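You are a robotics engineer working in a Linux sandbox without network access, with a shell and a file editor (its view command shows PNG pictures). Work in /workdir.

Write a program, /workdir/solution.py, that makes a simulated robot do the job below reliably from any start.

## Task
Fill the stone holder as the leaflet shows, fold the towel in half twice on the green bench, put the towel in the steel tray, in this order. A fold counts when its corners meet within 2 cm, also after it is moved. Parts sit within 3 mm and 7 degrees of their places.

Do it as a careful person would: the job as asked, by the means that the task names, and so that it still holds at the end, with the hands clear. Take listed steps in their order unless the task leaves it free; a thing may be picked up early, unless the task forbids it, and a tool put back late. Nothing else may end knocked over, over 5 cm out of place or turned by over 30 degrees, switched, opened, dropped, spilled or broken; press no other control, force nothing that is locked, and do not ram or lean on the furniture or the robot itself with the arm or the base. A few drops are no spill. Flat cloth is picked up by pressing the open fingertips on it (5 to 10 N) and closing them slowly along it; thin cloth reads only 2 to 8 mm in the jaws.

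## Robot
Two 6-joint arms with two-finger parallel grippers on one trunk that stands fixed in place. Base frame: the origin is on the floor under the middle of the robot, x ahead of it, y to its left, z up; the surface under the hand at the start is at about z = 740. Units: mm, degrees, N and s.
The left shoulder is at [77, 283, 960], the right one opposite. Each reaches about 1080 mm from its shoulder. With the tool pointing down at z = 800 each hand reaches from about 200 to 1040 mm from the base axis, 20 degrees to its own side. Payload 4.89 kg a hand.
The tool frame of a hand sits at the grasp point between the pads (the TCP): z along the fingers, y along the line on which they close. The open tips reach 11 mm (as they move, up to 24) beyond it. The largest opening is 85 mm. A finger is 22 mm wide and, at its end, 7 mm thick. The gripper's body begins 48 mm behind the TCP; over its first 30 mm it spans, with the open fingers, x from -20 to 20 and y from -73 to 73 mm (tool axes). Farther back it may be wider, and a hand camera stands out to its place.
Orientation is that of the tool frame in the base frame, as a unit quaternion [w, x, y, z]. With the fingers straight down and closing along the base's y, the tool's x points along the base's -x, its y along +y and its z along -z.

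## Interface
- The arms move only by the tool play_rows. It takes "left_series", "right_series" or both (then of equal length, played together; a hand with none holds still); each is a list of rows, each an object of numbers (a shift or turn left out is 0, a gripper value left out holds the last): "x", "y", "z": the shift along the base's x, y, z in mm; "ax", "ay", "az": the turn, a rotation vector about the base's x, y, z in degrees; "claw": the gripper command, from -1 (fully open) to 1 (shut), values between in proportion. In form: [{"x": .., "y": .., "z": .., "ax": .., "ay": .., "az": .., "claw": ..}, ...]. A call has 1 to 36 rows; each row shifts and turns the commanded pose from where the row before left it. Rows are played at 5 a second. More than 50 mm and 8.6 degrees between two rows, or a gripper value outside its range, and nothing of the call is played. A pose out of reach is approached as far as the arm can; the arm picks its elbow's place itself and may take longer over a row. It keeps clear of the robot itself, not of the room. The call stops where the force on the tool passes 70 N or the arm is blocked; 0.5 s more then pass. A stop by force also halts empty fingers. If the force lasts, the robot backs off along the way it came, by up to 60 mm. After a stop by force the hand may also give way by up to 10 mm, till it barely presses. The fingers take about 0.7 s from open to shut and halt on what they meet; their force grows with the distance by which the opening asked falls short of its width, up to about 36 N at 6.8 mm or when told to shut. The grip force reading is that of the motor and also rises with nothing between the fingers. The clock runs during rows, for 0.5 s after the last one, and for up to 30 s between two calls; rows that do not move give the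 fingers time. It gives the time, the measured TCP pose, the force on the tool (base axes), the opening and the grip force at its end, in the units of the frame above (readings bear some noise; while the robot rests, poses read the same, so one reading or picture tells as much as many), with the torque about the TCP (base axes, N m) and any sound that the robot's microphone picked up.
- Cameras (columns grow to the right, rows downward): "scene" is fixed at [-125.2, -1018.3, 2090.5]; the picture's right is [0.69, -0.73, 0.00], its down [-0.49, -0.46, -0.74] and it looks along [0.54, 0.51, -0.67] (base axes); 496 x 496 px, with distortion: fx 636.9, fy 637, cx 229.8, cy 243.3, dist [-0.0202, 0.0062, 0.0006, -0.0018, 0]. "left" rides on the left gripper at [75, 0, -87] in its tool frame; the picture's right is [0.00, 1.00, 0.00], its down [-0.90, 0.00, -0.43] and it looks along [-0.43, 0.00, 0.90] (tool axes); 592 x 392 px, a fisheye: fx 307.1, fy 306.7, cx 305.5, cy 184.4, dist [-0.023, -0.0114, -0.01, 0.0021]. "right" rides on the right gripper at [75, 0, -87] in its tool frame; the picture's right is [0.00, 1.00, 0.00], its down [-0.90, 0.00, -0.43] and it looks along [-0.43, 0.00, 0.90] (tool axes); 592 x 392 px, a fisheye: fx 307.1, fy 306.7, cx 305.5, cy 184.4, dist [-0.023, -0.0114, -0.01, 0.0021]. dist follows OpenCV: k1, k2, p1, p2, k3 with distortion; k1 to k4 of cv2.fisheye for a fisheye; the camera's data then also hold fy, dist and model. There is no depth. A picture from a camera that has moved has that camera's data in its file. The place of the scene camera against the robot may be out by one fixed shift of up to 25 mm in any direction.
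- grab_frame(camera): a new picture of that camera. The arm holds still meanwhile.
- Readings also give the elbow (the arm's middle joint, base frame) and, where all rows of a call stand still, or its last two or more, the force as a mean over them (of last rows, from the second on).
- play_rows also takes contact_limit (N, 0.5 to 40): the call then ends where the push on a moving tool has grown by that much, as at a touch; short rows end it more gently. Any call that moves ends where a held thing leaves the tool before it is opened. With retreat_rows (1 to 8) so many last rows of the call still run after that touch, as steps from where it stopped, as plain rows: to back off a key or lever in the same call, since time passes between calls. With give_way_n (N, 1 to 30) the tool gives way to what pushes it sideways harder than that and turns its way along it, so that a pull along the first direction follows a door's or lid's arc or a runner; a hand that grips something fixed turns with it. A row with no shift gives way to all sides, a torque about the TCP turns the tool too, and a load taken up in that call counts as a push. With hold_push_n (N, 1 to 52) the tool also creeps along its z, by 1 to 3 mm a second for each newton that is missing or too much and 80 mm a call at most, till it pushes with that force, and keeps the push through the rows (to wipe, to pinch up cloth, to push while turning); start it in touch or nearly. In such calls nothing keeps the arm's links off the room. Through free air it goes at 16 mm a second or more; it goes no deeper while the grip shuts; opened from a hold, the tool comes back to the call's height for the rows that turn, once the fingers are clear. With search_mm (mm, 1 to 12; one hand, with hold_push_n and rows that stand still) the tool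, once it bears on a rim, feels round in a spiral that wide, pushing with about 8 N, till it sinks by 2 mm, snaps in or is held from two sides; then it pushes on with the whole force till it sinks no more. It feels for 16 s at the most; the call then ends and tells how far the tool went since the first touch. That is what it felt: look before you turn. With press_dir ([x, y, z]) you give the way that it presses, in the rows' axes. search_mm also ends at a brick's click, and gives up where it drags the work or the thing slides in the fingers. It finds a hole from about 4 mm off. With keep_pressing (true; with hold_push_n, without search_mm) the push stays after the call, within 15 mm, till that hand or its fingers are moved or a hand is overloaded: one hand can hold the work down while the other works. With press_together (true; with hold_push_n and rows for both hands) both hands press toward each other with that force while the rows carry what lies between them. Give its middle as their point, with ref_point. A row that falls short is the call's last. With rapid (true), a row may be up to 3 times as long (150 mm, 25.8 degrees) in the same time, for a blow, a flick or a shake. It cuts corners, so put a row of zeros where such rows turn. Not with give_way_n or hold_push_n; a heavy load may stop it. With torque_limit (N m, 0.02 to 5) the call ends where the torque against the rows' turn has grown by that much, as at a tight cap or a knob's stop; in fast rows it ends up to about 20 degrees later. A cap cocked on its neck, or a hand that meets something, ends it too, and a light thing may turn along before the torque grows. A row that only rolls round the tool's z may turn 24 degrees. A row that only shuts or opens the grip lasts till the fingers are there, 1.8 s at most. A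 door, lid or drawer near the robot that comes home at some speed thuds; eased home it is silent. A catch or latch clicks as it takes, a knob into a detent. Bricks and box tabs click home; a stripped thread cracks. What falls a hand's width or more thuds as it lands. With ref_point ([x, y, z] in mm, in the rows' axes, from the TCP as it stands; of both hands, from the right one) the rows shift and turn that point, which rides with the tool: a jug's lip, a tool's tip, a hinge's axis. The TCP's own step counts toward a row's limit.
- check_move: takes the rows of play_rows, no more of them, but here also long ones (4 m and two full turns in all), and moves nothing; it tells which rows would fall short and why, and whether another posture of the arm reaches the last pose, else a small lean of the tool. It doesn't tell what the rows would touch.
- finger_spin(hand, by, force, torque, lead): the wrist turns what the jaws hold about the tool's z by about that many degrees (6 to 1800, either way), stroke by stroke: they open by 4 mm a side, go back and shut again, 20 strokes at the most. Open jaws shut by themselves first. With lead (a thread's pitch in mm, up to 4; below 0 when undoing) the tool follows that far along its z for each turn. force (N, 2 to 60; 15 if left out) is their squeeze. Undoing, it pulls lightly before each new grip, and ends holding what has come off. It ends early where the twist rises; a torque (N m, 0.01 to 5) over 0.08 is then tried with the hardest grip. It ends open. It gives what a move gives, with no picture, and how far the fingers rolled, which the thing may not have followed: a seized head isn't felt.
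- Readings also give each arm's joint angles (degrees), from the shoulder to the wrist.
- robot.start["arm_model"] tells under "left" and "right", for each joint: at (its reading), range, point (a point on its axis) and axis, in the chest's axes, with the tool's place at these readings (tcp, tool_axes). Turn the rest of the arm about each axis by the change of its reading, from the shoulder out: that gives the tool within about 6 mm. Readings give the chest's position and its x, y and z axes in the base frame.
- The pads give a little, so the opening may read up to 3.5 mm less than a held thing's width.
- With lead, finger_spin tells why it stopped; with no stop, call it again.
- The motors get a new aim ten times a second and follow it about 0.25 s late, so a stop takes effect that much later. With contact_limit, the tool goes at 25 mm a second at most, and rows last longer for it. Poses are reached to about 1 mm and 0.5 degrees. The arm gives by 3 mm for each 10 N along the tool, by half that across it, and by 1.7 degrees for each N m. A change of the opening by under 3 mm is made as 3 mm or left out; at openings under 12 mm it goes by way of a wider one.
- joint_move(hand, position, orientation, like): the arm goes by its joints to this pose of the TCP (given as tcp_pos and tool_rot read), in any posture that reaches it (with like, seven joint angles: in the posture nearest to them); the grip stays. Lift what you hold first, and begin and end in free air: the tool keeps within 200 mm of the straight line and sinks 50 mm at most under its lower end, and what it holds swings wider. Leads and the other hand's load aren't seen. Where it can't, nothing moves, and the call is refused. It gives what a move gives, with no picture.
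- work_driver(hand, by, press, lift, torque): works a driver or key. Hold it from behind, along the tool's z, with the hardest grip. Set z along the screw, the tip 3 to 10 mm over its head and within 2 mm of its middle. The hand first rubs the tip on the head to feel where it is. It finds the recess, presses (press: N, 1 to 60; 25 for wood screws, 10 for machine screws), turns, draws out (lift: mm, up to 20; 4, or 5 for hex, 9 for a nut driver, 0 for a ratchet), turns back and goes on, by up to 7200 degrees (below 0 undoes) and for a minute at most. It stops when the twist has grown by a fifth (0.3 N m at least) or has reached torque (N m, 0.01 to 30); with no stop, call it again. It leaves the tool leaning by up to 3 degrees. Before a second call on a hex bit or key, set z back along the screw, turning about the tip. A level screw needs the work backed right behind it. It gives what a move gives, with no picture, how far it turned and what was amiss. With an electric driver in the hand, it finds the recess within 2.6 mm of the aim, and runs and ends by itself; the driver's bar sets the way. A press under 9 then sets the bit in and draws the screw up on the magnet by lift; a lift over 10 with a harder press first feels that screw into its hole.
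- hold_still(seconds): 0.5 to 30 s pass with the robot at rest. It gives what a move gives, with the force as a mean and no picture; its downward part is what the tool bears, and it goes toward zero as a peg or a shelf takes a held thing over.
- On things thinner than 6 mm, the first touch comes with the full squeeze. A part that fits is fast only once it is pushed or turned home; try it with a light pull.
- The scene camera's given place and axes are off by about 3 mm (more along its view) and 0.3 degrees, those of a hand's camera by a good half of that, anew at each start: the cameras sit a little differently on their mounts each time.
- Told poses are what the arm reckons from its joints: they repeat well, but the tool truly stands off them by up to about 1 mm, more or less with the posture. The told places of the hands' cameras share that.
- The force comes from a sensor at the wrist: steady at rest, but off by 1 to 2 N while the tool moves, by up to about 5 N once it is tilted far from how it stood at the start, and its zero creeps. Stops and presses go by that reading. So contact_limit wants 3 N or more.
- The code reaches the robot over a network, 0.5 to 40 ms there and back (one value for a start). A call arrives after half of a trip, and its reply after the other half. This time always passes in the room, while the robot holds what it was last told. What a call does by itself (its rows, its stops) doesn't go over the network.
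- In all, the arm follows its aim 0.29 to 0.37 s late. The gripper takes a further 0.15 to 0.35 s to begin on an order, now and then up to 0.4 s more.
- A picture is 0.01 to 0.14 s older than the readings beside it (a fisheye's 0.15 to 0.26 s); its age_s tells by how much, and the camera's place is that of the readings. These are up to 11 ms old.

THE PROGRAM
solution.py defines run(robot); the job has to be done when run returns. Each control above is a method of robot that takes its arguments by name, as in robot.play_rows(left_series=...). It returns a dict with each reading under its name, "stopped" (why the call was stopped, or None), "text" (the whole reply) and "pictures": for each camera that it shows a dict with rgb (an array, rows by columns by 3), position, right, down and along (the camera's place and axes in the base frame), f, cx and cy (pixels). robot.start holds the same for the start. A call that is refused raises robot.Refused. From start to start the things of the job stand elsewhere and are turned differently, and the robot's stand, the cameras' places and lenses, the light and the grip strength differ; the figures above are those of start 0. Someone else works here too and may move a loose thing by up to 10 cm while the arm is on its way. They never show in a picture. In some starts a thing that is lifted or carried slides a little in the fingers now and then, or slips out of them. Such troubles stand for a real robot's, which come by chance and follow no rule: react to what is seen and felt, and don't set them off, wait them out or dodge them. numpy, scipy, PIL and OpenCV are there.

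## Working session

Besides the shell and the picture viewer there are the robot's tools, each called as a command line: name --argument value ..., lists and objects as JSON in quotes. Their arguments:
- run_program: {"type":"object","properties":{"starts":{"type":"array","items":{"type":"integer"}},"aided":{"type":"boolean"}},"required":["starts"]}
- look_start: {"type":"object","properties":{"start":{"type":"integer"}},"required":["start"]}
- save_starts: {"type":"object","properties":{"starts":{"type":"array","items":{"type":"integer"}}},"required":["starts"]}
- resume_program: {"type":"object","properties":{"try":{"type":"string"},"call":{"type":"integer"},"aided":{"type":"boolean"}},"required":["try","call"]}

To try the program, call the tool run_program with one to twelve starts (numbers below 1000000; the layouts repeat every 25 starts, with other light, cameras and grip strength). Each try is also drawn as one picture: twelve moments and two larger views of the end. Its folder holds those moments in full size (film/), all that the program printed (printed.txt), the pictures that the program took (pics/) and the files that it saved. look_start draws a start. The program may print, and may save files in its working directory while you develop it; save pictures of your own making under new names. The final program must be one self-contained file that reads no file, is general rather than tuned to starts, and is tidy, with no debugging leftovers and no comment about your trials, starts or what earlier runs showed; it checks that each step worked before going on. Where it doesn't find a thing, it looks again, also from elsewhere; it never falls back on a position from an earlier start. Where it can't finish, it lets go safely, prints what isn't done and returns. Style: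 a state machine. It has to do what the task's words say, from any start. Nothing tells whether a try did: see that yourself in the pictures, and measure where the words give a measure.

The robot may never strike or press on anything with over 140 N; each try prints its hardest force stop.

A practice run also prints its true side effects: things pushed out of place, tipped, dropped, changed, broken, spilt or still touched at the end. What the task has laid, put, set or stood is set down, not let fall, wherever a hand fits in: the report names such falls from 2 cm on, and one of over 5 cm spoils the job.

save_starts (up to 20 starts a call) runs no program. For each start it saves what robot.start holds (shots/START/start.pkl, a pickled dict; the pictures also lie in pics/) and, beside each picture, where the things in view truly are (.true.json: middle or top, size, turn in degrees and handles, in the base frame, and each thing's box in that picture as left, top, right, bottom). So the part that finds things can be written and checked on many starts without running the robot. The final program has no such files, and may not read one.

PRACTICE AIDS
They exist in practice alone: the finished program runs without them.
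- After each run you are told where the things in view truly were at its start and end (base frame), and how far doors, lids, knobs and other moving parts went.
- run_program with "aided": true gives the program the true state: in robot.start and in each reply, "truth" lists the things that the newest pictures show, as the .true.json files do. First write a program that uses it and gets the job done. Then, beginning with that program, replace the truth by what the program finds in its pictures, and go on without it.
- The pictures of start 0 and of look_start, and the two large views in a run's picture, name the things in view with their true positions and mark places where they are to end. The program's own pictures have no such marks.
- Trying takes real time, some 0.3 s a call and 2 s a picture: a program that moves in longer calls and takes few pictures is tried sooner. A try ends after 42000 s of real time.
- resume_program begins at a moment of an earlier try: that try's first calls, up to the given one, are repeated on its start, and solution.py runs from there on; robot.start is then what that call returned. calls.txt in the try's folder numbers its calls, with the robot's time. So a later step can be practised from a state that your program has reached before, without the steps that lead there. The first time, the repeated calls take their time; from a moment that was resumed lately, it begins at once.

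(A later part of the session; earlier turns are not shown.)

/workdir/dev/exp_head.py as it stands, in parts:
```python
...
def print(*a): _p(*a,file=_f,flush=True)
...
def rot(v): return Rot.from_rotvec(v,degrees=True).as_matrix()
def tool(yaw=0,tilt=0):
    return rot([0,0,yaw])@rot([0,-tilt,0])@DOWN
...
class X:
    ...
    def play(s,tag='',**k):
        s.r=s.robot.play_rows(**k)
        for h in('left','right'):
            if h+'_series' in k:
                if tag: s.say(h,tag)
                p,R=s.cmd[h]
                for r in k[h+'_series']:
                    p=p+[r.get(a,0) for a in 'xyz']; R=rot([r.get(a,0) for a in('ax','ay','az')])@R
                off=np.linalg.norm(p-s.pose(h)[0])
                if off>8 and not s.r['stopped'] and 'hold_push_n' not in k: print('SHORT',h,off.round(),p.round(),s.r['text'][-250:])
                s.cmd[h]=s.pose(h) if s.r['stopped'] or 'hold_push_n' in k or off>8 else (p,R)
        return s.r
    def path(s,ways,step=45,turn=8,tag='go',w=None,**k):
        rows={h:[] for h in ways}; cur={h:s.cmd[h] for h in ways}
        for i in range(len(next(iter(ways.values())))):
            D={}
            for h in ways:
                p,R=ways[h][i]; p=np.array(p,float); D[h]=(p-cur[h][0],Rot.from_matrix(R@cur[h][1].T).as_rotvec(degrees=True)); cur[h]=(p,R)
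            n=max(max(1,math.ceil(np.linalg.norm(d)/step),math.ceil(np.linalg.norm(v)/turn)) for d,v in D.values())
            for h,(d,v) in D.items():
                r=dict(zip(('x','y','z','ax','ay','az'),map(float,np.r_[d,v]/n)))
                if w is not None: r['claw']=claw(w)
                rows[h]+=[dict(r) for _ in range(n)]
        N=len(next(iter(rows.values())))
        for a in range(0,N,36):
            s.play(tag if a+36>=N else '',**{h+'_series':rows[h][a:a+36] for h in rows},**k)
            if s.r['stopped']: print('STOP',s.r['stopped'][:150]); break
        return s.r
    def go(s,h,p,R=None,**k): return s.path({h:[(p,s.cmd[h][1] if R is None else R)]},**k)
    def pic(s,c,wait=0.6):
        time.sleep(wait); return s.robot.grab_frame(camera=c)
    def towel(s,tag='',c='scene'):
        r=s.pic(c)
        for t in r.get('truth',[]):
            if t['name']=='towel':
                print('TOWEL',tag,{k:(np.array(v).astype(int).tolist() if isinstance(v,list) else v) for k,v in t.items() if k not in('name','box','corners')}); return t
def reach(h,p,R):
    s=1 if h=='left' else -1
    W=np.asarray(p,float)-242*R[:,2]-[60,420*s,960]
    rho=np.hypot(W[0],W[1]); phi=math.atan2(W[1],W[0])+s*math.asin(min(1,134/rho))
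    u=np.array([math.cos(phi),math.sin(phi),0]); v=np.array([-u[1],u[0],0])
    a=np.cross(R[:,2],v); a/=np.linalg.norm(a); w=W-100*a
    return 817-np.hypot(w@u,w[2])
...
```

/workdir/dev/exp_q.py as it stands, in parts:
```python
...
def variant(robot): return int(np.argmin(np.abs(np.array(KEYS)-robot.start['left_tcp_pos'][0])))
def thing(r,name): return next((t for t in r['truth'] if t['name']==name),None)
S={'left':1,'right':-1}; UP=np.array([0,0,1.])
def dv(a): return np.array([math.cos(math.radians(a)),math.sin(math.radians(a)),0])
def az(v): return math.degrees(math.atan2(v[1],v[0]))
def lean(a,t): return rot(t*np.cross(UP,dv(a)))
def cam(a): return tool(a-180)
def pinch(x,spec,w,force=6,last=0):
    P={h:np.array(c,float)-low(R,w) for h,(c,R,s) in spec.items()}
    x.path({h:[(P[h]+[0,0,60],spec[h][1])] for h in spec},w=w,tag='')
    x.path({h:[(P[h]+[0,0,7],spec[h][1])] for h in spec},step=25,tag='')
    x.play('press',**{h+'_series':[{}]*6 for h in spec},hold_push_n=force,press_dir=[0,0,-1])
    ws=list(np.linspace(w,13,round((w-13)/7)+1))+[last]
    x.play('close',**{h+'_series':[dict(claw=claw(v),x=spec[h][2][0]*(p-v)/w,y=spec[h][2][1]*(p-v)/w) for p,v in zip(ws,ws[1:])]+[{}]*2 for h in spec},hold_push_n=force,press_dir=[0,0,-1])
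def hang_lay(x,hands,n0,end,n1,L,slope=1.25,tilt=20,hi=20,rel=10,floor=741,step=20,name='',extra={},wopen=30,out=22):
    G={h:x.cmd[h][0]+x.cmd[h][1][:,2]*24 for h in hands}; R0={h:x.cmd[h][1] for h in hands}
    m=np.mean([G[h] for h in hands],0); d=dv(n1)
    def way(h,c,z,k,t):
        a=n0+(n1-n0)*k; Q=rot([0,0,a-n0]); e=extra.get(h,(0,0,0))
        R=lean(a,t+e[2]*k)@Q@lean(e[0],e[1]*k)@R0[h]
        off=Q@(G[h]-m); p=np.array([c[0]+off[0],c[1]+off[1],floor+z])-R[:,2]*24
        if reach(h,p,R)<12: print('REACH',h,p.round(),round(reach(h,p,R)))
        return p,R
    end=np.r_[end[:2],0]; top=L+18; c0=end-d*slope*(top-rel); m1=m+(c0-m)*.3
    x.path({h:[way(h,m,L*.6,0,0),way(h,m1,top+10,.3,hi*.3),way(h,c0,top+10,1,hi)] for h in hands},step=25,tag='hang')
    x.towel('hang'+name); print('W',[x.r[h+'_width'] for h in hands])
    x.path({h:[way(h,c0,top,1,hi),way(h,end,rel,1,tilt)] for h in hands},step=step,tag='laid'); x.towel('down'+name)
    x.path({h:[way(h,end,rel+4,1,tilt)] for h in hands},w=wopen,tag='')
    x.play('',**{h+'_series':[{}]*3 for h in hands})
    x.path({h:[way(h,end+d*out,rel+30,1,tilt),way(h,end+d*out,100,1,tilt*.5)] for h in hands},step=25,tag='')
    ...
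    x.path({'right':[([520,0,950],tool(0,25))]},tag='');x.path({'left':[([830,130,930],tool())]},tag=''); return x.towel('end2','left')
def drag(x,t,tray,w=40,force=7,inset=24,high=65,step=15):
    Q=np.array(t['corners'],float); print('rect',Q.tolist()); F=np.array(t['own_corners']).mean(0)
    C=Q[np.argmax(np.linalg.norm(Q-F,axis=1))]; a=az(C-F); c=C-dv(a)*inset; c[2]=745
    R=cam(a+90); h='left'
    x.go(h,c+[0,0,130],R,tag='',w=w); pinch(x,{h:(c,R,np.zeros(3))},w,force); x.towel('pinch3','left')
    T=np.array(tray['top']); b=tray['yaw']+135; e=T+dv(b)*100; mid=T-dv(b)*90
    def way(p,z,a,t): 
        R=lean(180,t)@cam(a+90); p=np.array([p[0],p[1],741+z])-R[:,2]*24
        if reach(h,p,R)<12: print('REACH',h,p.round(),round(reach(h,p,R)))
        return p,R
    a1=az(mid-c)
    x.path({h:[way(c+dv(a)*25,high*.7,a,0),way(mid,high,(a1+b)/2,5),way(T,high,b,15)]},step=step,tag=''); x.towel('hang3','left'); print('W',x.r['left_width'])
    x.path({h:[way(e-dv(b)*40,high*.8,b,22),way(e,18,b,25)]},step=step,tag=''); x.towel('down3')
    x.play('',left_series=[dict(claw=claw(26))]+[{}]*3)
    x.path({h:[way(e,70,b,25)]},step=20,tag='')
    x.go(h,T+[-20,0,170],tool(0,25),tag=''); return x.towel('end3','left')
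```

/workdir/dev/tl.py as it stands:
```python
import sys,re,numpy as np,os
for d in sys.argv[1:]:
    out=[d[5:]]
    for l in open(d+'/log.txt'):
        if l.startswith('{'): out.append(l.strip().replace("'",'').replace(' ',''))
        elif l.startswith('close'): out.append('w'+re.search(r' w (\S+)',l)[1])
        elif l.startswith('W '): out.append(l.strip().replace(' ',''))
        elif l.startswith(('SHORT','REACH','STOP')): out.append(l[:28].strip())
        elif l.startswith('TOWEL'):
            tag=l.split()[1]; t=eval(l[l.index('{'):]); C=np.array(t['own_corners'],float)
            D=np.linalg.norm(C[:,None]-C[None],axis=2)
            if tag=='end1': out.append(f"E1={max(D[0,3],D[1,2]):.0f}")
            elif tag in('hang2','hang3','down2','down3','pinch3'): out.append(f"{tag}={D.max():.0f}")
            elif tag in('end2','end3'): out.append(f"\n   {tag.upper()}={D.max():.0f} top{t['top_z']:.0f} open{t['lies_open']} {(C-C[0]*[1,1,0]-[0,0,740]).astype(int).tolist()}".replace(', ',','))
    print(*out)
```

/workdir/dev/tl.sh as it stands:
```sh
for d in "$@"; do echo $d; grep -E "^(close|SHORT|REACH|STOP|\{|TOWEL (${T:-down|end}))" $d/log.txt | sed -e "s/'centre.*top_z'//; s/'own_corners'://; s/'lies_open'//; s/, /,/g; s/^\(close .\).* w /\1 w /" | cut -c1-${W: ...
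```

```bash
cd /workdir
python - <<'EOF'
s=open('dev/exp_q.py').read()
a=s.index('def hang_lay')
s=s[:a]+'''def fit(h,tipp,R):
    b=az(np.array([60,420*S[h],0])-tipp)
    for t in range(0,50,2):
        Q=lean(b,t)@R; p=tipp-Q[:,2]*24
        if reach(h,p,Q)>=20: break
    return p,Q
def hang_lay(x,hands,n0,end,n1,L,slope=1.2,tilt=20,hi=20,rel=10,floor=741,step=20,name='',wopen=30,out=22,rise=30):
    G={h:x.cmd[h][0]+x.cmd[h][1][:,2]*24 for h in hands}; R0={h:x.cmd[h][1] for h in hands}
    m=np.mean([G[h] for h in hands],0); d=dv(n1)
    def way(h,c,z,k,t):
        a=n0+(n1-n0)*k; Q=rot([0,0,a-n0]); off=Q@(G[h]-m)
        return fit(h,np.array([c[0]+off[0],c[1]+off[1],floor+z]),lean(a,t)@Q@R0[h])
    end=np.r_[end[:2],0]; top=L+18; c0=end-d*slope*(top-rel); m1=m+(c0-m)*.3
    x.path({h:[way(h,m,L*.6,0,0),way(h,m1,top+10,.3,hi*.3),way(h,c0,top+10,1,hi)] for h in hands},step=25,tag='hang')
    x.towel('hang'+name); print('W',[x.r[h+'_width'] for h in hands])
    x.path({h:[way(h,c0+(end-c0)*k,top+(rel-top)*k,1,hi+(tilt-hi)*k) for k in(0,.33,.67,1)] for h in hands},step=step,tag='laid'); x.towel('down'+name)
    x.path({h:[way(h,end,rel+4,1,tilt)] for h in hands},w=wopen,tag='')
    x.play('',**{h+'_series':[{}]*3 for h in hands})
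    x.path({h:[way(h,end+d*out,rel+rise,1,tilt),way(h,end+d*out,100,1,tilt*.5)] for h in hands},step=25,tag='')
TH=28
def fold1(x,C,f,cy,w=36,side=20,skew=0,**k):
    M={'left':(C[0]+C[3])/2,'right':(C[1]+C[2])/2}
    u=M['left']-M['right']; u[2]=0; u/=np.linalg.norm(u); a=az(u)-90
    spec={h:(M[h]-S[h]*(side*u-skew*dv(a)),cam(a+180-90*S[h]),np.zeros(3)) for h in S}
    x.path({h:[fit(h,spec[h][0]+[0,0,130],spec[h][1])] for h in S},tag='',w=w)
    pinch(x,spec,w); m=np.array([f+180,cy-25,0])
    hang_lay(x,list(S),a,m+dv(TH)*72,TH,183-w/2,name='1',tilt=8,hi=0,out=25,rise=4,**k)
    x.path({'left':[fit('left',m+dv(TH)*70+[0,0,170],cam(180+TH))],'right':[([560,m[1]-200,950],tool(0,25))]},tag=''); return x.towel('end1','left')
def fold2(x,C,f,cy,w=50,over=15,force=12,last=3,off=0,**k):
    A=(C[0]+C[3])/2; B=(C[1]+C[2])/2; n=az(A-B); d=dv(n-90); o=(A+B)/2-dv(n)*off; o[2]=742
    spec={'left':(o+d*(180-over),cam(n-90),np.zeros(3)),'right':(o+d*over,cam(n+90),np.zeros(3))}
    x.go('left',*fit('left',spec['left'][0]+[0,40,130],cam(n)),tag='',w=w)
    x.path({h:[(spec[h][0]+[0,0,110],spec[h][1])] for h in S},tag='',w=w)
    pinch(x,spec,w,force,last); x.towel('pinch2','right'); x.pic('left',0)
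    e=[f+115,min(cy+40,190)]
    hang_lay(x,list(S),n,e,TH+90,159-w/2,name='2',floor=743,tilt=22,hi=20,**k)
    x.path({'right':[([500,-50,950],tool(0,25))],'left':[(x.cmd['left'][0]+[0,30,50],cam(90))]},tag='');x.go('left',[f+190,e[1]-20,930],cam(180+TH-30),tag=''); return x.towel('end2','left')
'''+s[s.index('def drag'):].replace("dv(b)*100","dv(b)*82")
open('dev/exp_q.py','w').write(s)
EOF
cat dev/exp_head.py dev/exp_q.py > solution.py; cat >> solution.py <<'EOF'
def run(robot):
    x=X(robot); t=x.towel('start'); C=np.array(t['own_corners']); tray=thing(robot.start,'cloth tray')
    v,u=[(dict(),dict(high=50)),(dict(w=60),dict(high=50)),(dict(last=0),dict(high=60)),(dict(w=44),dict(high=45)),(dict(w=60,last=0),dict(high=50)),(dict(force=7),dict(high=50))][variant(robot)]
    print(v,u); t=fold1(x,C,640,130); t=fold2(x,np.array(t['own_corners']),640,130,**v)
    C=np.array(t['own_corners'])
    if np.ptp(C,axis=0).max()<45: drag(x,t,tray,**u)
EOF
```

```text
(no output)
```

run_program --starts '[6,31,56,81]' --aided true

```text
start 6: the program ran to its end; ended at 78 s after 47 calls; force stops 1, the hardest at 88 N; side effects: none; picture: runs/019_start6/film.png
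truly, at the start (base frame, mm): coarse water stone middle [720.0, -101.0, 765.0], turned -85.0 degrees; medium water stone middle [722.0, -172.0, 765.0], turned -106.0 degrees; fine water stone middle [773.0, -241.0, 765.0], turned -79.0 degrees; leather strop middle [753.0, -305.0, 763.0], turned -100.0 degrees; long slip stone middle [829.0, -379.0, 762.0], turned 56.0 degrees; short slip stone middle [682.0, -367.0, 762.0], turned -128.0 degrees; rubbing stone middle [699.0, 555.0, 767.0], turned 157.0 degrees; polishing bar middle [706.0, 342.0, 770.0], turned 109.0 degrees; honing oil flask middle [745.0, 397.0, 790.0], turned 76.0 degrees; towel middle [855.0, 130.0, 742.0], its own corners [[678.0, 286.0, 741.0], [678.0, -26.0, 741.0], [1033.0, -25.0, 741.0], [1033.0, 286.0, 742.0]], 96% lying open; green bench top [985.0, 130.0, 740.0], turned -90.0 degrees; cloth tray top [934.0, 474.0, 744.0], turned -68.0 degrees
truly, at the end (base frame, mm): coarse water stone middle [720.0, -101.0, 765.0], turned -85.0 degrees; medium water stone middle [722.0, -172.0, 765.0], turned -106.0 degrees; fine water stone middle [773.0, -241.0, 765.0], turned -79.0 degrees; leather strop middle [753.0, -305.0, 763.0], turned -100.0 degrees; long slip stone middle [829.0, -379.0, 762.0], turned 56.0 degrees; short slip stone middle [682.0, -367.0, 762.0], turned -128.0 degrees; rubbing stone middle [699.0, 555.0, 767.0], turned 157.0 degrees; polishing bar middle [706.0, 342.0, 770.0], turned 109.0 degrees; honing oil flask middle [745.0, 397.0, 790.0], turned 76.0 degrees; towel middle [943.0, 468.0, 749.0], its own corners [[909.0, 362.0, 745.0], [910.0, 356.0, 750.0], [921.0, 351.0, 746.0], [920.0, 363.0, 746.0]], 27% lying open; green bench top [985.0, 130.0, 740.0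], turned -90.0 degrees; cloth tray top [934.0, 474.0, 744.0], turned -68.0 degrees; steel tray middle [934.0, 474.0, 751.0], turned -68.0 degrees

start 31: the program ran to its end; ended at 93 s after 47 calls; force stops 1, the hardest at 95 N; side effects: none; picture: runs/019_start31/film.png
truly, at the start (base frame, mm): coarse water stone middle [720.0, -101.0, 765.0], turned -85.0 degrees; medium water stone middle [722.0, -172.0, 765.0], turned -106.0 degrees; fine water stone middle [773.0, -241.0, 765.0], turned -79.0 degrees; leather strop middle [753.0, -305.0, 763.0], turned -100.0 degrees; long slip stone middle [829.0, -379.0, 762.0], turned 56.0 degrees; short slip stone middle [682.0, -367.0, 762.0], turned -128.0 degrees; rubbing stone middle [699.0, 555.0, 767.0], turned 157.0 degrees; polishing bar middle [706.0, 342.0, 770.0], turned 109.0 degrees; honing oil flask middle [745.0, 397.0, 790.0], turned 76.0 degrees; towel middle [855.0, 130.0, 742.0], its own corners [[678.0, 286.0, 741.0], [678.0, -26.0, 741.0], [1033.0, -25.0, 741.0], [1033.0, 286.0, 742.0]], 96% lying open; green bench top [985.0, 130.0, 740.0], turned -90.0 degrees; cloth tray top [934.0, 474.0, 744.0], turned -68.0 degrees; steel tray middle [934.0, 474.0, 751.0], turned -68.0 degrees
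truly, at the end (base frame, mm): coarse water stone middle [720.0, -101.0, 765.0], turned -85.0 degrees; medium water stone middle [722.0, -172.0, 765.0], turned -106.0 degrees; fine water stone middle [773.0, -241.0, 765.0], turned -79.0 degrees; leather strop middle [753.0, -305.0, 763.0], turned -100.0 degrees; long slip stone middle [829.0, -379.0, 762.0], turned 56.0 degrees; short slip stone middle [682.0, -367.0, 762.0], turned -128.0 degrees; rubbing stone middle [699.0, 555.0, 767.0], turned 157.0 degrees; polishing bar middle [706.0, 342.0, 770.0], turned 109.0 degrees; honing oil flask middle [745.0, 397.0, 790.0], turned 76.0 degrees; towel middle [934.0, 474.0, 749.0], its own corners [[873.0, 374.0, 746.0], [892.0, 373.0, 748.0], [907.0, 364.0, 747.0], [901.0, 363.0, 746.0]], 26% lying open; green bench top [985.0, 130.0, 740.0], turned -90.0 degrees; cloth tray top [934.0, 474.0, 744.0], turned -68.0 degrees; steel tray middle [934.0, 474.0, 751.0], turned -68.0 degrees

start 56: the program ran to its end; ended at 95 s after 47 calls; force stops 1, the hardest at 93 N; side effects: none; picture: runs/019_start56/film.png
truly, at the start (base frame, mm): coarse water stone middle [720.0, -101.0, 765.0], turned -85.0 degrees; medium water stone middle [722.0, -172.0, 765.0], turned -106.0 degrees; fine water stone middle [773.0, -241.0, 765.0], turned -79.0 degrees; leather strop middle [753.0, -305.0, 763.0], turned -100.0 degrees; long slip stone middle [829.0, -379.0, 762.0], turned 56.0 degrees; short slip stone middle [682.0, -367.0, 762.0], turned -128.0 degrees; rubbing stone middle [699.0, 555.0, 767.0], turned 157.0 degrees; polishing bar middle [706.0, 342.0, 770.0], turned 109.0 degrees; honing oil flask middle [745.0, 397.0, 790.0],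 turned 76.0 degrees; towel middle [855.0, 130.0, 742.0], its own corners [[678.0, 286.0, 741.0], [678.0, -26.0, 741.0], [1033.0, -25.0, 741.0], [1033.0, 286.0, 742.0]], 96% lying open; green bench top [985.0, 130.0, 740.0], turned -90.0 degrees; cloth tray top [934.0, 474.0, 744.0], turned -68.0 degrees
truly, at the end (base frame, mm): coarse water stone middle [720.0, -101.0, 765.0], turned -85.0 degrees; medium water stone middle [722.0, -172.0, 765.0], turned -106.0 degrees; fine water stone middle [773.0, -241.0, 765.0], turned -79.0 degrees; leather strop middle [753.0, -305.0, 763.0], turned -100.0 degrees; long slip stone middle [829.0, -379.0, 762.0], turned 56.0 degrees; short slip stone middle [682.0, -367.0, 762.0], turned -128.0 degrees; rubbing stone middle [699.0, 555.0, 767.0], turned 157.0 degrees; polishing bar middle [706.0, 342.0, 770.0], turned 109.0 degrees; honing oil flask middle [745.0, 397.0, 790.0], turned 76.0 degrees; towel middle [934.0, 475.0, 748.0], its own corners [[884.0, 374.0, 745.0], [888.0, 367.0, 748.0], [888.0, 370.0, 747.0], [892.0, 370.0, 746.0]], 26% lying open; green bench top [985.0, 130.0, 740.0], turned -90.0 degrees; cloth tray top [934.0, 474.0, 744.0], turned -68.0 degrees; steel tray middle [934.0, 474.0, 751.0], turned -68.0 degrees

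start 81: the program ran to its end; ended at 86 s after 47 calls; force stops 1, the hardest at 95 N; side effects: none; picture: runs/019_start81/film.png
truly, at the start (base frame, mm): coarse water stone middle [720.0, -101.0, 765.0], turned -85.0 degrees; medium water stone middle [722.0, -172.0, 765.0], turned -106.0 degrees; fine water stone middle [773.0, -241.0, 765.0], turned -79.0 degrees; leather strop middle [753.0, -305.0, 763.0], turned -100.0 degrees; long slip stone middle [829.0, -379.0, 762.0], turned 56.0 degrees; short slip stone middle [682.0, -367.0, 762.0], turned -128.0 degrees; rubbing stone middle [699.0, 555.0, 767.0], turned 157.0 degrees; polishing bar middle [706.0, 342.0, 770.0], turned 109.0 degrees; honing oil flask middle [745.0, 397.0, 790.0], turned 76.0 degrees; towel middle [855.0, 130.0, 742.0], its own corners [[678.0, 286.0, 741.0], [678.0, -26.0, 741.0], [1033.0, -25.0, 741.0], [1033.0, 286.0, 742.0]], 96% lying open; green bench top [985.0, 130.0, 740.0], turned -90.0 degrees; cloth tray top [934.0, 474.0, 744.0], turned -68.0 degrees
truly, at the end (base frame, mm): coarse water stone middle [720.0, -101.0, 765.0], turned -85.0 degrees; medium water stone middle [722.0, -172.0, 765.0], turned -106.0 degrees; fine water stone middle [773.0, -241.0, 765.0], turned -79.0 degrees; leather strop middle [753.0, -305.0, 763.0], turned -100.0 degrees; long slip stone middle [829.0, -379.0, 762.0], turned 56.0 degrees; short slip stone middle [682.0, -367.0, 762.0], turned -128.0 degrees; rubbing stone middle [699.0, 555.0, 767.0], turned 157.0 degrees; polishing bar middle [706.0, 342.0, 770.0], turned 109.0 degrees; honing oil flask middle [745.0, 397.0, 790.0], turned 76.0 degrees; towel middle [922.0, 470.0, 749.0], its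 own corners [[866.0, 371.0, 745.0], [869.0, 376.0, 749.0], [882.0, 365.0, 748.0], [867.0, 367.0, 748.0]], 27% lying open; green bench top [985.0, 130.0, 740.0], turned -90.0 degrees; cloth tray top [934.0, 474.0, 744.0], turned -68.0 degrees; steel tray middle [934.0, 474.0, 751.0], turned -68.0 degrees
```

```bash
cd /workdir; python dev/tl.py runs/019*
```

```text
019_start31 {w:60}{high:50} w2.5 w3.2 W[2.5,2.5] STOP stopped in row 5 (left E1=8 w5.1 w4.4 hang2=28 W[4.4,4.4] down2=34 SHORT right 8.0 [677. 158. 8 SHORT left 8.0 [808. 259. 91 
   END2=34 top774 open0.27 [[0,0,2],[13,-9,3],[30,-15,3],[26,-13,2]] w7.2 pinch3=33 hang3=36 W5.5 down3=35 
   END3=35 top777 open0.26 [[0,0,6],[19,-1,8],[34,-10,7],[28,-11,6]]
019_start56 {last:0}{high:60} w2.8 w2.4 W[2.8,2.4] STOP stopped in row 5 (left E1=17 w3.8 w4.5 hang2=30 W[3.5,4.5] SHORT left 15.0 [816. 213. 7 SHORT right 26.0 [686. 143. down2=18 SHORT left 76.0 [807. 228. 8 SHORT right 76.0 [677. 159. 
   END2=18 top761 open0.28 [[0,0,1],[-8,-16,1],[-6,-10,1],[5,-4,1]] w2.4 pinch3=12 hang3=9 W2.4 down3=9 
   END3=9 top764 open0.26 [[0,0,5],[4,-7,8],[4,-4,7],[8,-4,6]]
019_start6 {}{high:50} w2.4 w2.4 W[2.4,2.4] STOP stopped in row 5 (left E1=12 w3.9 w5.1 hang2=33 W[3.9,4.5] SHORT left 15.0 [816. 211. 7 SHORT right 28.0 [685. 144. down2=16 SHORT right 12.0 [685. 144. SHORT left 62.0 [808. 227. 8 SHORT right 73.0 [677. 160. 
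   END2=17 top761 open0.28 [[0,0,1],[-4,-13,6],[5,-14,3],[8,-2,2]] w3.6 pinch3=15 hang3=18 W3.3 down3=16 
   END3=16 top773 open0.27 [[0,0,5],[1,-6,10],[12,-11,6],[11,1,6]]
019_start81 {w:44}{high:45} w2.4 w2.4 W[2.4,2.4] STOP stopped in row 5 (left E1=14 w6.5 w4.4 hang2=28 W[5.6,4.4] SHORT left 33.0 [816. 212. 7 SHORT right 45.0 [685. 144. down2=19 SHORT right 19.0 [685. 144. SHORT left 61.0 [808. 228. 8 SHORT right 72.0 [677. 159. 
   END2=19 top761 open0.27 [[0,0,1],[-14,-8,1],[4,-13,4],[0,-5,3]] w4.8 pinch3=18 hang3=20 W2.0 down3=18 
   END3=17 top762 open0.27 [[0,0,5],[3,5,9],[16,-6,8],[1,-4,8]]
```

```bash
cd /workdir; grep -vE "^(press|close|W|rect)" runs/019_start6/log.txt | sed -e "s/'centre.*top_z'//; s/'own_corners'://; s/'lies_open'//; s/, /,/g" | cut -c1-330 | sed -n 5,26p
```

```text
TOWEL hang1 {: 944.0, [[625,182,767],[792,-79,768],[798,-79,769],[630,182,767]],: 0.11}
laid l [823.6 259.7 771.9] [ -7.3   4.3 -61.9] w 2.4 g 42.9 F [-0.3,-0.4,-0.2]  t 18.9
laid r [939.   15.1 770. ] [-13.  -20.  116.8] w 2.4 g 42.7 F [0.8,0.1,1.0]  t 18.9
TOWEL down1 {: 762.0, [[667,198,743],[832,-72,742],[841,-73,741],[672,198,741]],: 0.49}
STOP stopped in row 5 (left hand): the force on the tool passed its limit at 88 N (the readings are from after the stop); the commanded pose is now the mea
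TOWEL end1 {: 757.0, [[675,202,743],[831,-74,741],[843,-73,741],[679,201,741]],: 0.5}
TOWEL pinch2 {: 766.0, [[685,180,743],[816,-53,742],[828,-56,741],[689,179,741]],: 0.44}
hang l [895.5  60.4 920.5] [   6.   -26.7 -150.2] w 3.9 g 3.4 F [0.6,0.4,-0.3]  t 42.3
hang r [764.9  -8.2 920.4] [-19.7  -4.9  28. ] w 4.5 g 3.9 F [0.4,1.0,-0.5]  t 42.3
TOWEL hang2 {: 918.0, [[746,-19,763],[750,-49,774],[747,-24,757],[755,-19,762]],: 0.06}
laid l [822.1 199.1 780.4] [   6.9  -29.2 -149.8] w 3.9 g 3.5 F [0.1,-0.1,0.0]  t 46.0
SHORT left 15.0 [816. 211. 775.] out the tool's z of: [20.0,-320.0]
right joints allow a turn about the tool's z of: [160.0,-180.0]
chest position: [-0.0,0.1,959.9]
chest axes: [[1.0,0.0001,0.0],[-0.0001,1.0,-0.0001],[0.0,0.0001,1.0]]
stops so far: 1,the hardest at 88 N
laid r [696.2 122.1 788.3] [-21.3  -5.5  28. ] w 4.5 g 3.4 F [0.3,0.6,-0.3]  t 46.0
SHORT right 28.0 [685. 144. 775.] out the tool's z of: [20.0,-320.0]
right joints allow a turn about the tool's z of: [160.0,-180.0]
chest position: [-0.0,0.1,959.9]
chest axes: [[1.0,0.0001,0.0],[-0.0001,1.0,-0.0001],[0.0,0.0001,1.0]]
stops so far: 1,the hardest at 88 N
```

View /workdir/runs/019_start6/film.png

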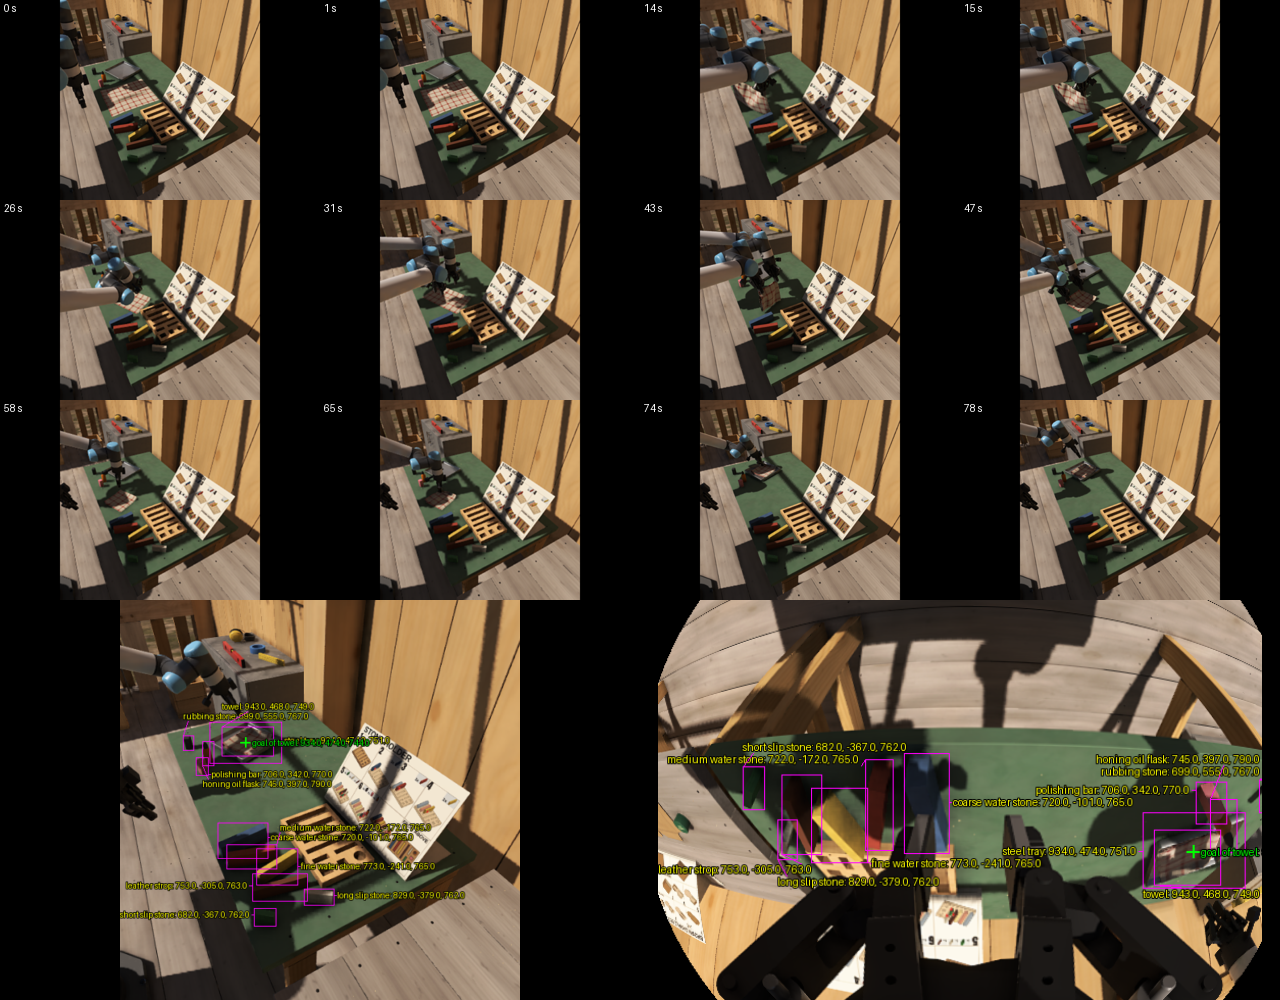

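```bash
cd /workdir
python - <<'EOF'
s=open('dev/exp_q.py').read()
s=s.replace("m+dv(TH)*70+[0,0,170]","m+dv(TH)*70+[0,0,910]")
s=s.replace("out=22,rise=30):","out=22,rise=30,apart=0):")
s=s.replace("lean(a,t)@Q@R0[h])","lean(a,t)@lean(az(off),apart*k)@Q@R0[h])")
s=s.replace("floor=743,tilt=22,hi=20,","floor=743,tilt=20,hi=10,apart=9,")
open('dev/exp_q.py','w').write(s)
s=open('dev/exp_head.py').read()
s=s.replace("s.r['text'][-250:]","s.r['text'][:250]")
s=s.replace("p,R=ways[h][i]; p=np.array(p,float);","p,R=ways[h][i]; p=np.array(p,float); assert p[2]>750;")
open('dev/exp_head.py','w').write(s)
s=open('dev/tl.py').read()
s=s.replace("""elif tag in('end2','end3')""","""elif tag=='end2':
                u=np.array([[.47,-.88],[.88,.47]]); P=(C[:,:2]-C[:,:2].mean(0))@u.T; out.append(f"\\n   END2={D.max():.0f} top{t['top_z']:.0f} long{P[:,0].round().astype(int).tolist()} lat{P[:,1].round().astype(int).tolist()}".replace(', ',','))
            elif tag=='end3': out.append(f"END3={D.max():.0f} top{t['top_z']:.0f} c{t['centre']}")
            elif 0""")
s=s.replace("""out.append(f"E1={max(D[0,3],D[1,2]):.0f}")""","""u=np.array([[.88,.47],[-.47,.88]]); out.append(f"E1={np.round([u@(C[0]-C[3])[:2],u@(C[1]-C[2])[:2]]).astype(int).tolist()}top{t['top_z']:.0f}".replace(', ',','))""")
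s=s.replace("('hang2','hang3','down2','down3','pinch3')","('down2',)")
open('dev/tl.py','w').write(s)
EOF
cat dev/exp_head.py dev/exp_q.py > solution.py; cat >> solution.py <<'EOF'
def run(robot):
    x=X(robot); t=x.towel('start'); C=np.array(t['own_corners']); tray=thing(robot.start,'cloth tray')
    v=[dict(w=50,last=0),dict(w=50,last=3),dict(w=44,last=0),dict(w=44,last=3),dict(w=50,last=0,force=8),dict(w=56,last=0),dict(w=50,last=0,force=18),dict(w=50,last=0,over=25)][variant(robot)]
    print(v); t=fold1(x,C,640,130); t=fold2(x,np.array(t['own_corners']),640,130,off=3,**v)
    C=np.array(t['own_corners'])
    if np.ptp(C,axis=0).max()<45: drag(x,t,tray,high=55)
EOF
```

```text
(no output)
```

run_program --starts '[6,31,56,81,106,131,156,181]' --aided true

```text
start 6: the program ran to its end; ended at 73 s after 33 calls; force stops 0; side effects: none; picture: runs/020_start6/film.png
truly, at the start (base frame, mm): coarse water stone middle [720.0, -101.0, 765.0], turned -85.0 degrees; medium water stone middle [722.0, -172.0, 765.0], turned -106.0 degrees; fine water stone middle [773.0, -241.0, 765.0], turned -79.0 degrees; leather strop middle [753.0, -305.0, 763.0], turned -100.0 degrees; long slip stone middle [829.0, -379.0, 762.0], turned 56.0 degrees; short slip stone middle [682.0, -367.0, 762.0], turned -128.0 degrees; rubbing stone middle [699.0, 555.0, 767.0], turned 157.0 degrees; polishing bar middle [706.0, 342.0, 770.0], turned 109.0 degrees; honing oil flask middle [745.0, 397.0, 790.0], turned 76.0 degrees; towel middle [855.0, 130.0, 742.0], its own corners [[678.0, 286.0, 741.0], [678.0, -26.0, 741.0], [1033.0, -25.0, 741.0], [1033.0, 286.0, 742.0]], 96% lying open; green bench top [985.0, 130.0, 740.0], turned -90.0 degrees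; cloth tray top [934.0, 474.0, 744.0], turned -68.0 degrees
truly, at the end (base frame, mm): coarse water stone middle [720.0, -101.0, 765.0], turned -85.0 degrees; medium water stone middle [722.0, -172.0, 765.0], turned -106.0 degrees; fine water stone middle [773.0, -241.0, 765.0], turned -79.0 degrees; leather strop middle [753.0, -305.0, 763.0], turned -100.0 degrees; long slip stone middle [829.0, -379.0, 762.0], turned 56.0 degrees; short slip stone middle [682.0, -367.0, 762.0], turned -128.0 degrees; rubbing stone middle [699.0, 555.0, 767.0], turned 157.0 degrees; polishing bar middle [706.0, 342.0, 770.0], turned 109.0 degrees; honing oil flask middle [745.0, 397.0, 790.0], turned 76.0 degrees; towel middle [799.0, 116.0, 749.0], its own corners [[751.0, 11.0, 741.0], [742.0, 10.0, 741.0], [854.0, 15.0, 741.0], [809.0, 95.0, 741.0]], 30% lying open; green bench top [985.0, 130.0, 740.0], turned -90.0 degrees; cloth tray top [934.0, 474.0, 744.0], turned -68.0 degrees; steel tray middle [934.0, 474.0, 751.0], turned -68.0 degrees

start 31: the program ran to its end; ended at 65 s after 33 calls; force stops 0; side effects: none; picture: runs/020_start31/film.png
truly, at the start (base frame, mm): coarse water stone middle [720.0, -101.0, 765.0], turned -85.0 degrees; medium water stone middle [722.0, -172.0, 765.0], turned -106.0 degrees; fine water stone middle [773.0, -241.0, 765.0], turned -79.0 degrees; leather strop middle [753.0, -305.0, 763.0], turned -100.0 degrees; long slip stone middle [829.0, -379.0, 762.0], turned 56.0 degrees; short slip stone middle [682.0, -367.0, 762.0], turned -128.0 degrees; rubbing stone middle [699.0, 555.0, 767.0], turned 157.0 degrees; polishing bar middle [706.0, 342.0, 770.0], turned 109.0 degrees; honing oil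 flask middle [745.0, 397.0, 790.0], turned 76.0 degrees; towel middle [855.0, 130.0, 742.0], its own corners [[678.0, 286.0, 741.0], [678.0, -26.0, 741.0], [1033.0, -25.0, 741.0], [1033.0, 286.0, 742.0]], 96% lying open; green bench top [985.0, 130.0, 740.0], turned -90.0 degrees; cloth tray top [934.0, 474.0, 744.0], turned -68.0 degrees; steel tray middle [934.0, 474.0, 751.0], turned -68.0 degrees
truly, at the end (base frame, mm): coarse water stone middle [720.0, -101.0, 765.0], turned -85.0 degrees; medium water stone middle [722.0, -172.0, 765.0], turned -106.0 degrees; fine water stone middle [773.0, -241.0, 765.0], turned -79.0 degrees; leather strop middle [753.0, -305.0, 763.0], turned -100.0 degrees; long slip stone middle [829.0, -379.0, 762.0], turned 56.0 degrees; short slip stone middle [682.0, -367.0, 762.0], turned -128.0 degrees; rubbing stone middle [699.0, 555.0, 767.0], turned 157.0 degrees; polishing bar middle [706.0, 342.0, 770.0], turned 109.0 degrees; honing oil flask middle [745.0, 397.0, 790.0], turned 76.0 degrees; towel middle [804.0, 115.0, 752.0], its own corners [[748.0, 10.0, 742.0], [742.0, 13.0, 741.0], [869.0, 23.0, 741.0], [783.0, 107.0, 741.0]], 29% lying open; green bench top [985.0, 130.0, 740.0], turned -90.0 degrees; cloth tray top [934.0, 474.0, 744.0], turned -68.0 degrees; steel tray middle [934.0, 474.0, 751.0], turned -68.0 degrees

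start 56: the program ran to its end; ended at 76 s after 33 calls; force stops 0; side effects: none; picture: runs/020_start56/film.png
truly, at the start (base frame, mm): coarse water stone middle [720.0, -101.0, 765.0], turned -85.0 degrees; medium water stone middle [722.0, -172.0, 765.0], turned -106.0 degrees; fine water stone middle [773.0, -241.0, 765.0], turned -79.0 degrees; leather strop middle [753.0, -305.0, 763.0], turned -100.0 degrees; long slip stone middle [829.0, -379.0, 762.0], turned 56.0 degrees; short slip stone middle [682.0, -367.0, 762.0], turned -128.0 degrees; rubbing stone middle [699.0, 555.0, 767.0], turned 157.0 degrees; polishing bar middle [706.0, 342.0, 770.0], turned 109.0 degrees; honing oil flask middle [745.0, 397.0, 790.0], turned 76.0 degrees; towel middle [855.0, 130.0, 742.0], its own corners [[678.0, 286.0, 741.0], [678.0, -26.0, 741.0], [1033.0, -25.0, 741.0], [1033.0, 286.0, 742.0]], 96% lying open; green bench top [985.0, 130.0, 740.0], turned -90.0 degrees; cloth tray top [934.0, 474.0, 744.0], turned -68.0 degrees
truly, at the end (base frame, mm): coarse water stone middle [720.0, -101.0, 765.0], turned -85.0 degrees; medium water stone middle [722.0, -172.0, 765.0], turned -106.0 degrees; fine water stone middle [773.0, -241.0, 765.0], turned -79.0 degrees; leather strop middle [753.0, -305.0, 763.0], turned -100.0 degrees; long slip stone middle [829.0, -379.0, 762.0], turned 56.0 degrees; short slip stone middle [682.0, -367.0, 762.0], turned -128.0 degrees; rubbing stone middle [699.0, 555.0, 767.0], turned 157.0 degrees; polishing bar middle [706.0, 342.0, 770.0], turned 109.0 degrees; honing oil flask middle [745.0, 397.0, 790.0], turned 76.0 degrees; towel middle [797.0, 108.0, 748.0], its own corners [[721.0,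 35.0, 741.0], [724.0, 7.0, 750.0], [803.0, 33.0, 741.0], [787.0, 104.0, 741.0]], 28% lying open; green bench top [985.0, 130.0, 740.0], turned -90.0 degrees; cloth tray top [934.0, 474.0, 744.0], turned -68.0 degrees; steel tray middle [934.0, 474.0, 751.0], turned -68.0 degrees

start 81: the program ran to its end; ended at 97 s after 47 calls; force stops 0; side effects: none; picture: runs/020_start81/film.png
truly, at the start (base frame, mm): coarse water stone middle [720.0, -101.0, 765.0], turned -85.0 degrees; medium water stone middle [722.0, -172.0, 765.0], turned -106.0 degrees; fine water stone middle [773.0, -241.0, 765.0], turned -79.0 degrees; leather strop middle [753.0, -305.0, 763.0], turned -100.0 degrees; long slip stone middle [829.0, -379.0, 762.0], turned 56.0 degrees; short slip stone middle [682.0, -367.0, 762.0], turned -128.0 degrees; rubbing stone middle [699.0, 555.0, 767.0], turned 157.0 degrees; polishing bar middle [706.0, 342.0, 770.0], turned 109.0 degrees; honing oil flask middle [745.0, 397.0, 790.0], turned 76.0 degrees; towel middle [855.0, 130.0, 742.0], its own corners [[678.0, 286.0, 741.0], [678.0, -26.0, 741.0], [1033.0, -25.0, 741.0], [1033.0, 286.0, 742.0]], 96% lying open; green bench top [985.0, 130.0, 740.0], turned -90.0 degrees; cloth tray top [934.0, 474.0, 744.0], turned -68.0 degrees
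truly, at the end (base frame, mm): coarse water stone middle [720.0, -101.0, 765.0], turned -85.0 degrees; medium water stone middle [722.0, -172.0, 765.0], turned -106.0 degrees; fine water stone middle [773.0, -241.0, 765.0], turned -79.0 degrees; leather strop middle [753.0, -305.0, 763.0], turned -100.0 degrees; long slip stone middle [829.0, -379.0, 762.0], turned 56.0 degrees; short slip stone middle [682.0, -367.0, 762.0], turned -128.0 degrees; rubbing stone middle [699.0, 555.0, 767.0], turned 157.0 degrees; polishing bar middle [706.0, 342.0, 770.0], turned 109.0 degrees; honing oil flask middle [745.0, 397.0, 790.0], turned 76.0 degrees; towel middle [944.0, 466.0, 748.0], its own corners [[906.0, 352.0, 745.0], [914.0, 362.0, 748.0], [932.0, 358.0, 748.0], [913.0, 349.0, 747.0]], 27% lying open; green bench top [985.0, 130.0, 740.0], turned -90.0 degrees; cloth tray top [934.0, 474.0, 744.0], turned -68.0 degrees; steel tray middle [934.0, 474.0, 751.0], turned -68.0 degrees

start 106: the program ran to its end; ended at 68 s after 33 calls; force stops 0; side effects: none; picture: runs/020_start106/film.png
truly, at the start (base frame, mm): coarse water stone middle [720.0, -101.0, 765.0], turned -85.0 degrees; medium water stone middle [722.0, -172.0, 765.0], turned -106.0 degrees; fine water stone middle [773.0, -241.0, 765.0], turned -79.0 degrees; leather strop middle [753.0, -305.0, 763.0], turned -100.0 degrees; long slip stone middle [829.0, -379.0, 762.0], turned 56.0 degrees; short slip stone middle [682.0, -367.0, 762.0], turned -128.0 degrees; rubbing stone middle [698.0, 555.0, 767.0], turned 158.0 degrees; polishing bar middle [706.0, 342.0, 770.0], turned 109.0 degrees; honing oil flask middle [745.0, 397.0, 790.0], turned 76.0 degrees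; towel middle [855.0, 131.0, 742.0], its own corners [[678.0, 286.0, 741.0], [678.0, -26.0, 741.0], [1033.0, -24.0, 741.0], [1033.0, 286.0, 742.0]], 96% lying open; green bench top [985.0, 130.0, 740.0], turned -90.0 degrees; cloth tray top [934.0, 474.0, 744.0], turned -68.0 degrees; steel tray middle [934.0, 474.0, 751.0], turned -68.0 degrees
truly, at the end (base frame, mm): coarse water stone middle [720.0, -101.0, 765.0], turned -85.0 degrees; medium water stone middle [722.0, -172.0, 765.0], turned -106.0 degrees; fine water stone middle [773.0, -241.0, 765.0], turned -79.0 degrees; leather strop middle [753.0, -305.0, 763.0], turned -100.0 degrees; long slip stone middle [829.0, -379.0, 762.0], turned 56.0 degrees; short slip stone middle [682.0, -367.0, 762.0], turned -128.0 degrees; rubbing stone middle [698.0, 555.0, 767.0], turned 158.0 degrees; polishing bar middle [706.0, 342.0, 770.0], turned 109.0 degrees; honing oil flask middle [745.0, 397.0, 790.0], turned 76.0 degrees; towel middle [800.0, 119.0, 748.0], its own corners [[751.0, 16.0, 741.0], [742.0, 12.0, 741.0], [826.0, 33.0, 741.0], [805.0, 96.0, 741.0]], 29% lying open; green bench top [985.0, 130.0, 740.0], turned -90.0 degrees; cloth tray top [934.0, 474.0, 744.0], turned -68.0 degrees; steel tray middle [934.0, 474.0, 751.0], turned -68.0 degrees

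start 131: the program ran to its end; ended at 100 s after 47 calls; force stops 0; side effects: none; picture: runs/020_start131/film.png
truly, at the start (base frame, mm): coarse water stone middle [720.0, -101.0, 765.0], turned -85.0 degrees; medium water stone middle [722.0, -172.0, 765.0], turned -106.0 degrees; fine water stone middle [773.0, -241.0, 765.0], turned -79.0 degrees; leather strop middle [753.0, -305.0, 763.0], turned -100.0 degrees; long slip stone middle [829.0, -379.0, 762.0], turned 56.0 degrees; short slip stone middle [682.0, -367.0, 762.0], turned -128.0 degrees; rubbing stone middle [699.0, 555.0, 767.0], turned 157.0 degrees; polishing bar middle [706.0, 342.0, 770.0], turned 109.0 degrees; honing oil flask middle [745.0, 397.0, 790.0], turned 76.0 degrees; towel middle [855.0, 130.0, 742.0], its own corners [[678.0, 286.0, 741.0], [678.0, -26.0, 741.0], [1033.0, -25.0, 741.0], [1033.0, 286.0, 742.0]], 96% lying open; green bench top [985.0, 130.0, 740.0], turned -90.0 degrees; cloth tray top [934.0, 474.0, 744.0], turned -68.0 degrees
truly, at the end (base frame, mm): coarse water stone middle [720.0, -101.0, 765.0], turned -85.0 degrees; medium water stone middle [722.0, -172.0, 765.0], turned -106.0 degrees; fine water stone middle [773.0, -241.0, 765.0], turned -79.0 degrees; leather strop middle [753.0, -305.0, 763.0], turned -100.0 degrees; long slip stone middle [829.0, -379.0, 762.0], turned 56.0 degrees; short slip stone middle [682.0, -367.0, 762.0], turned -128.0 degrees; rubbing stone middle [699.0, 555.0, 767.0], turned 157.0 degrees; polishing bar middle [706.0, 342.0, 770.0], turned 109.0 degrees; honing oil flask middle [745.0, 397.0, 790.0], turned 76.0 degrees; towel middle [938.0, 480.0, 749.0], its own corners [[895.0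, 370.0, 746.0], [911.0, 373.0, 750.0], [926.0, 368.0, 747.0], [905.0, 371.0, 747.0]], 26% lying open; green bench top [985.0, 130.0, 740.0], turned -90.0 degrees; cloth tray top [934.0, 474.0, 744.0], turned -68.0 degrees; steel tray middle [934.0, 474.0, 751.0], turned -68.0 degrees

start 156: the program ran to its end; ended at 78 s after 33 calls; force stops 0; side effects: none; picture: runs/020_start156/film.png
truly, at the start (base frame, mm): coarse water stone middle [720.0, -101.0, 765.0], turned -85.0 degrees; medium water stone middle [722.0, -172.0, 765.0], turned -106.0 degrees; fine water stone middle [773.0, -241.0, 765.0], turned -79.0 degrees; leather strop middle [753.0, -305.0, 763.0], turned -100.0 degrees; long slip stone middle [829.0, -379.0, 762.0], turned 56.0 degrees; short slip stone middle [682.0, -367.0, 762.0], turned -128.0 degrees; rubbing stone middle [699.0, 555.0, 767.0], turned 157.0 degrees; polishing bar middle [706.0, 342.0, 770.0], turned 109.0 degrees; honing oil flask middle [745.0, 397.0, 790.0], turned 76.0 degrees; towel middle [855.0, 130.0, 742.0], its own corners [[678.0, 286.0, 741.0], [678.0, -26.0, 741.0], [1033.0, -25.0, 741.0], [1033.0, 286.0, 742.0]], 96% lying open; green bench top [985.0, 130.0, 740.0], turned -90.0 degrees; cloth tray top [934.0, 474.0, 744.0], turned -68.0 degrees
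truly, at the end (base frame, mm): coarse water stone middle [720.0, -101.0, 765.0], turned -85.0 degrees; medium water stone middle [722.0, -172.0, 765.0], turned -106.0 degrees; fine water stone middle [773.0, -241.0, 765.0], turned -79.0 degrees; leather strop middle [753.0, -305.0, 763.0], turned -100.0 degrees; long slip stone middle [829.0, -379.0, 762.0], turned 56.0 degrees; short slip stone middle [682.0, -367.0, 762.0], turned -128.0 degrees; rubbing stone middle [699.0, 555.0, 767.0], turned 157.0 degrees; polishing bar middle [706.0, 342.0, 770.0], turned 109.0 degrees; honing oil flask middle [745.0, 397.0, 790.0], turned 76.0 degrees; towel middle [807.0, 121.0, 751.0], its own corners [[751.0, 19.0, 741.0], [743.0, 12.0, 741.0], [887.0, 16.0, 741.0], [831.0, 144.0, 741.0]], 32% lying open; green bench top [985.0, 130.0, 740.0], turned -90.0 degrees; cloth tray top [934.0, 474.0, 744.0], turned -68.0 degrees; steel tray middle [934.0, 474.0, 751.0], turned -68.0 degrees

start 181: the program ran to its end; ended at 78 s after 33 calls; force stops 0; side effects: none; picture: runs/020_start181/film.png
truly, at the start (base frame, mm): coarse water stone middle [720.0, -101.0, 765.0], turned -85.0 degrees; medium water stone middle [722.0, -172.0, 765.0], turned -106.0 degrees; fine water stone middle [773.0, -241.0, 765.0], turned -79.0 degrees; leather strop middle [753.0, -305.0, 763.0], turned -100.0 degrees; long slip stone middle [829.0, -379.0, 762.0], turned 56.0 degrees; short slip stone middle [682.0, -367.0, 762.0], turned -128.0 degrees; rubbing stone middle [699.0, 555.0, 767.0], turned 157.0 degrees; polishing bar middle [706.0, 342.0, 770.0], turned 109.0 degrees; honing oil flask middle [745.0, 397.0, 790.0], turned 76.0 degrees;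 towel middle [855.0, 130.0, 742.0], its own corners [[678.0, 286.0, 741.0], [678.0, -26.0, 741.0], [1033.0, -25.0, 741.0], [1033.0, 286.0, 742.0]], 96% lying open; green bench top [985.0, 130.0, 740.0], turned -90.0 degrees; cloth tray top [934.0, 474.0, 744.0], turned -68.0 degrees
truly, at the end (base frame, mm): coarse water stone middle [720.0, -101.0, 765.0], turned -85.0 degrees; medium water stone middle [722.0, -172.0, 765.0], turned -106.0 degrees; fine water stone middle [773.0, -241.0, 765.0], turned -79.0 degrees; leather strop middle [753.0, -305.0, 763.0], turned -100.0 degrees; long slip stone middle [829.0, -379.0, 762.0], turned 56.0 degrees; short slip stone middle [682.0, -367.0, 762.0], turned -128.0 degrees; rubbing stone middle [699.0, 555.0, 767.0], turned 157.0 degrees; polishing bar middle [706.0, 342.0, 770.0], turned 109.0 degrees; honing oil flask middle [745.0, 397.0, 790.0], turned 76.0 degrees; towel middle [798.0, 120.0, 751.0], its own corners [[736.0, 18.0, 742.0], [743.0, 39.0, 742.0], [865.0, 30.0, 741.0], [777.0, 102.0, 741.0]], 27% lying open; green bench top [985.0, 130.0, 740.0], turned -90.0 degrees; cloth tray top [934.0, 474.0, 744.0], turned -68.0 degrees; steel tray middle [934.0, 474.0, 751.0], turned -68.0 degrees
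```

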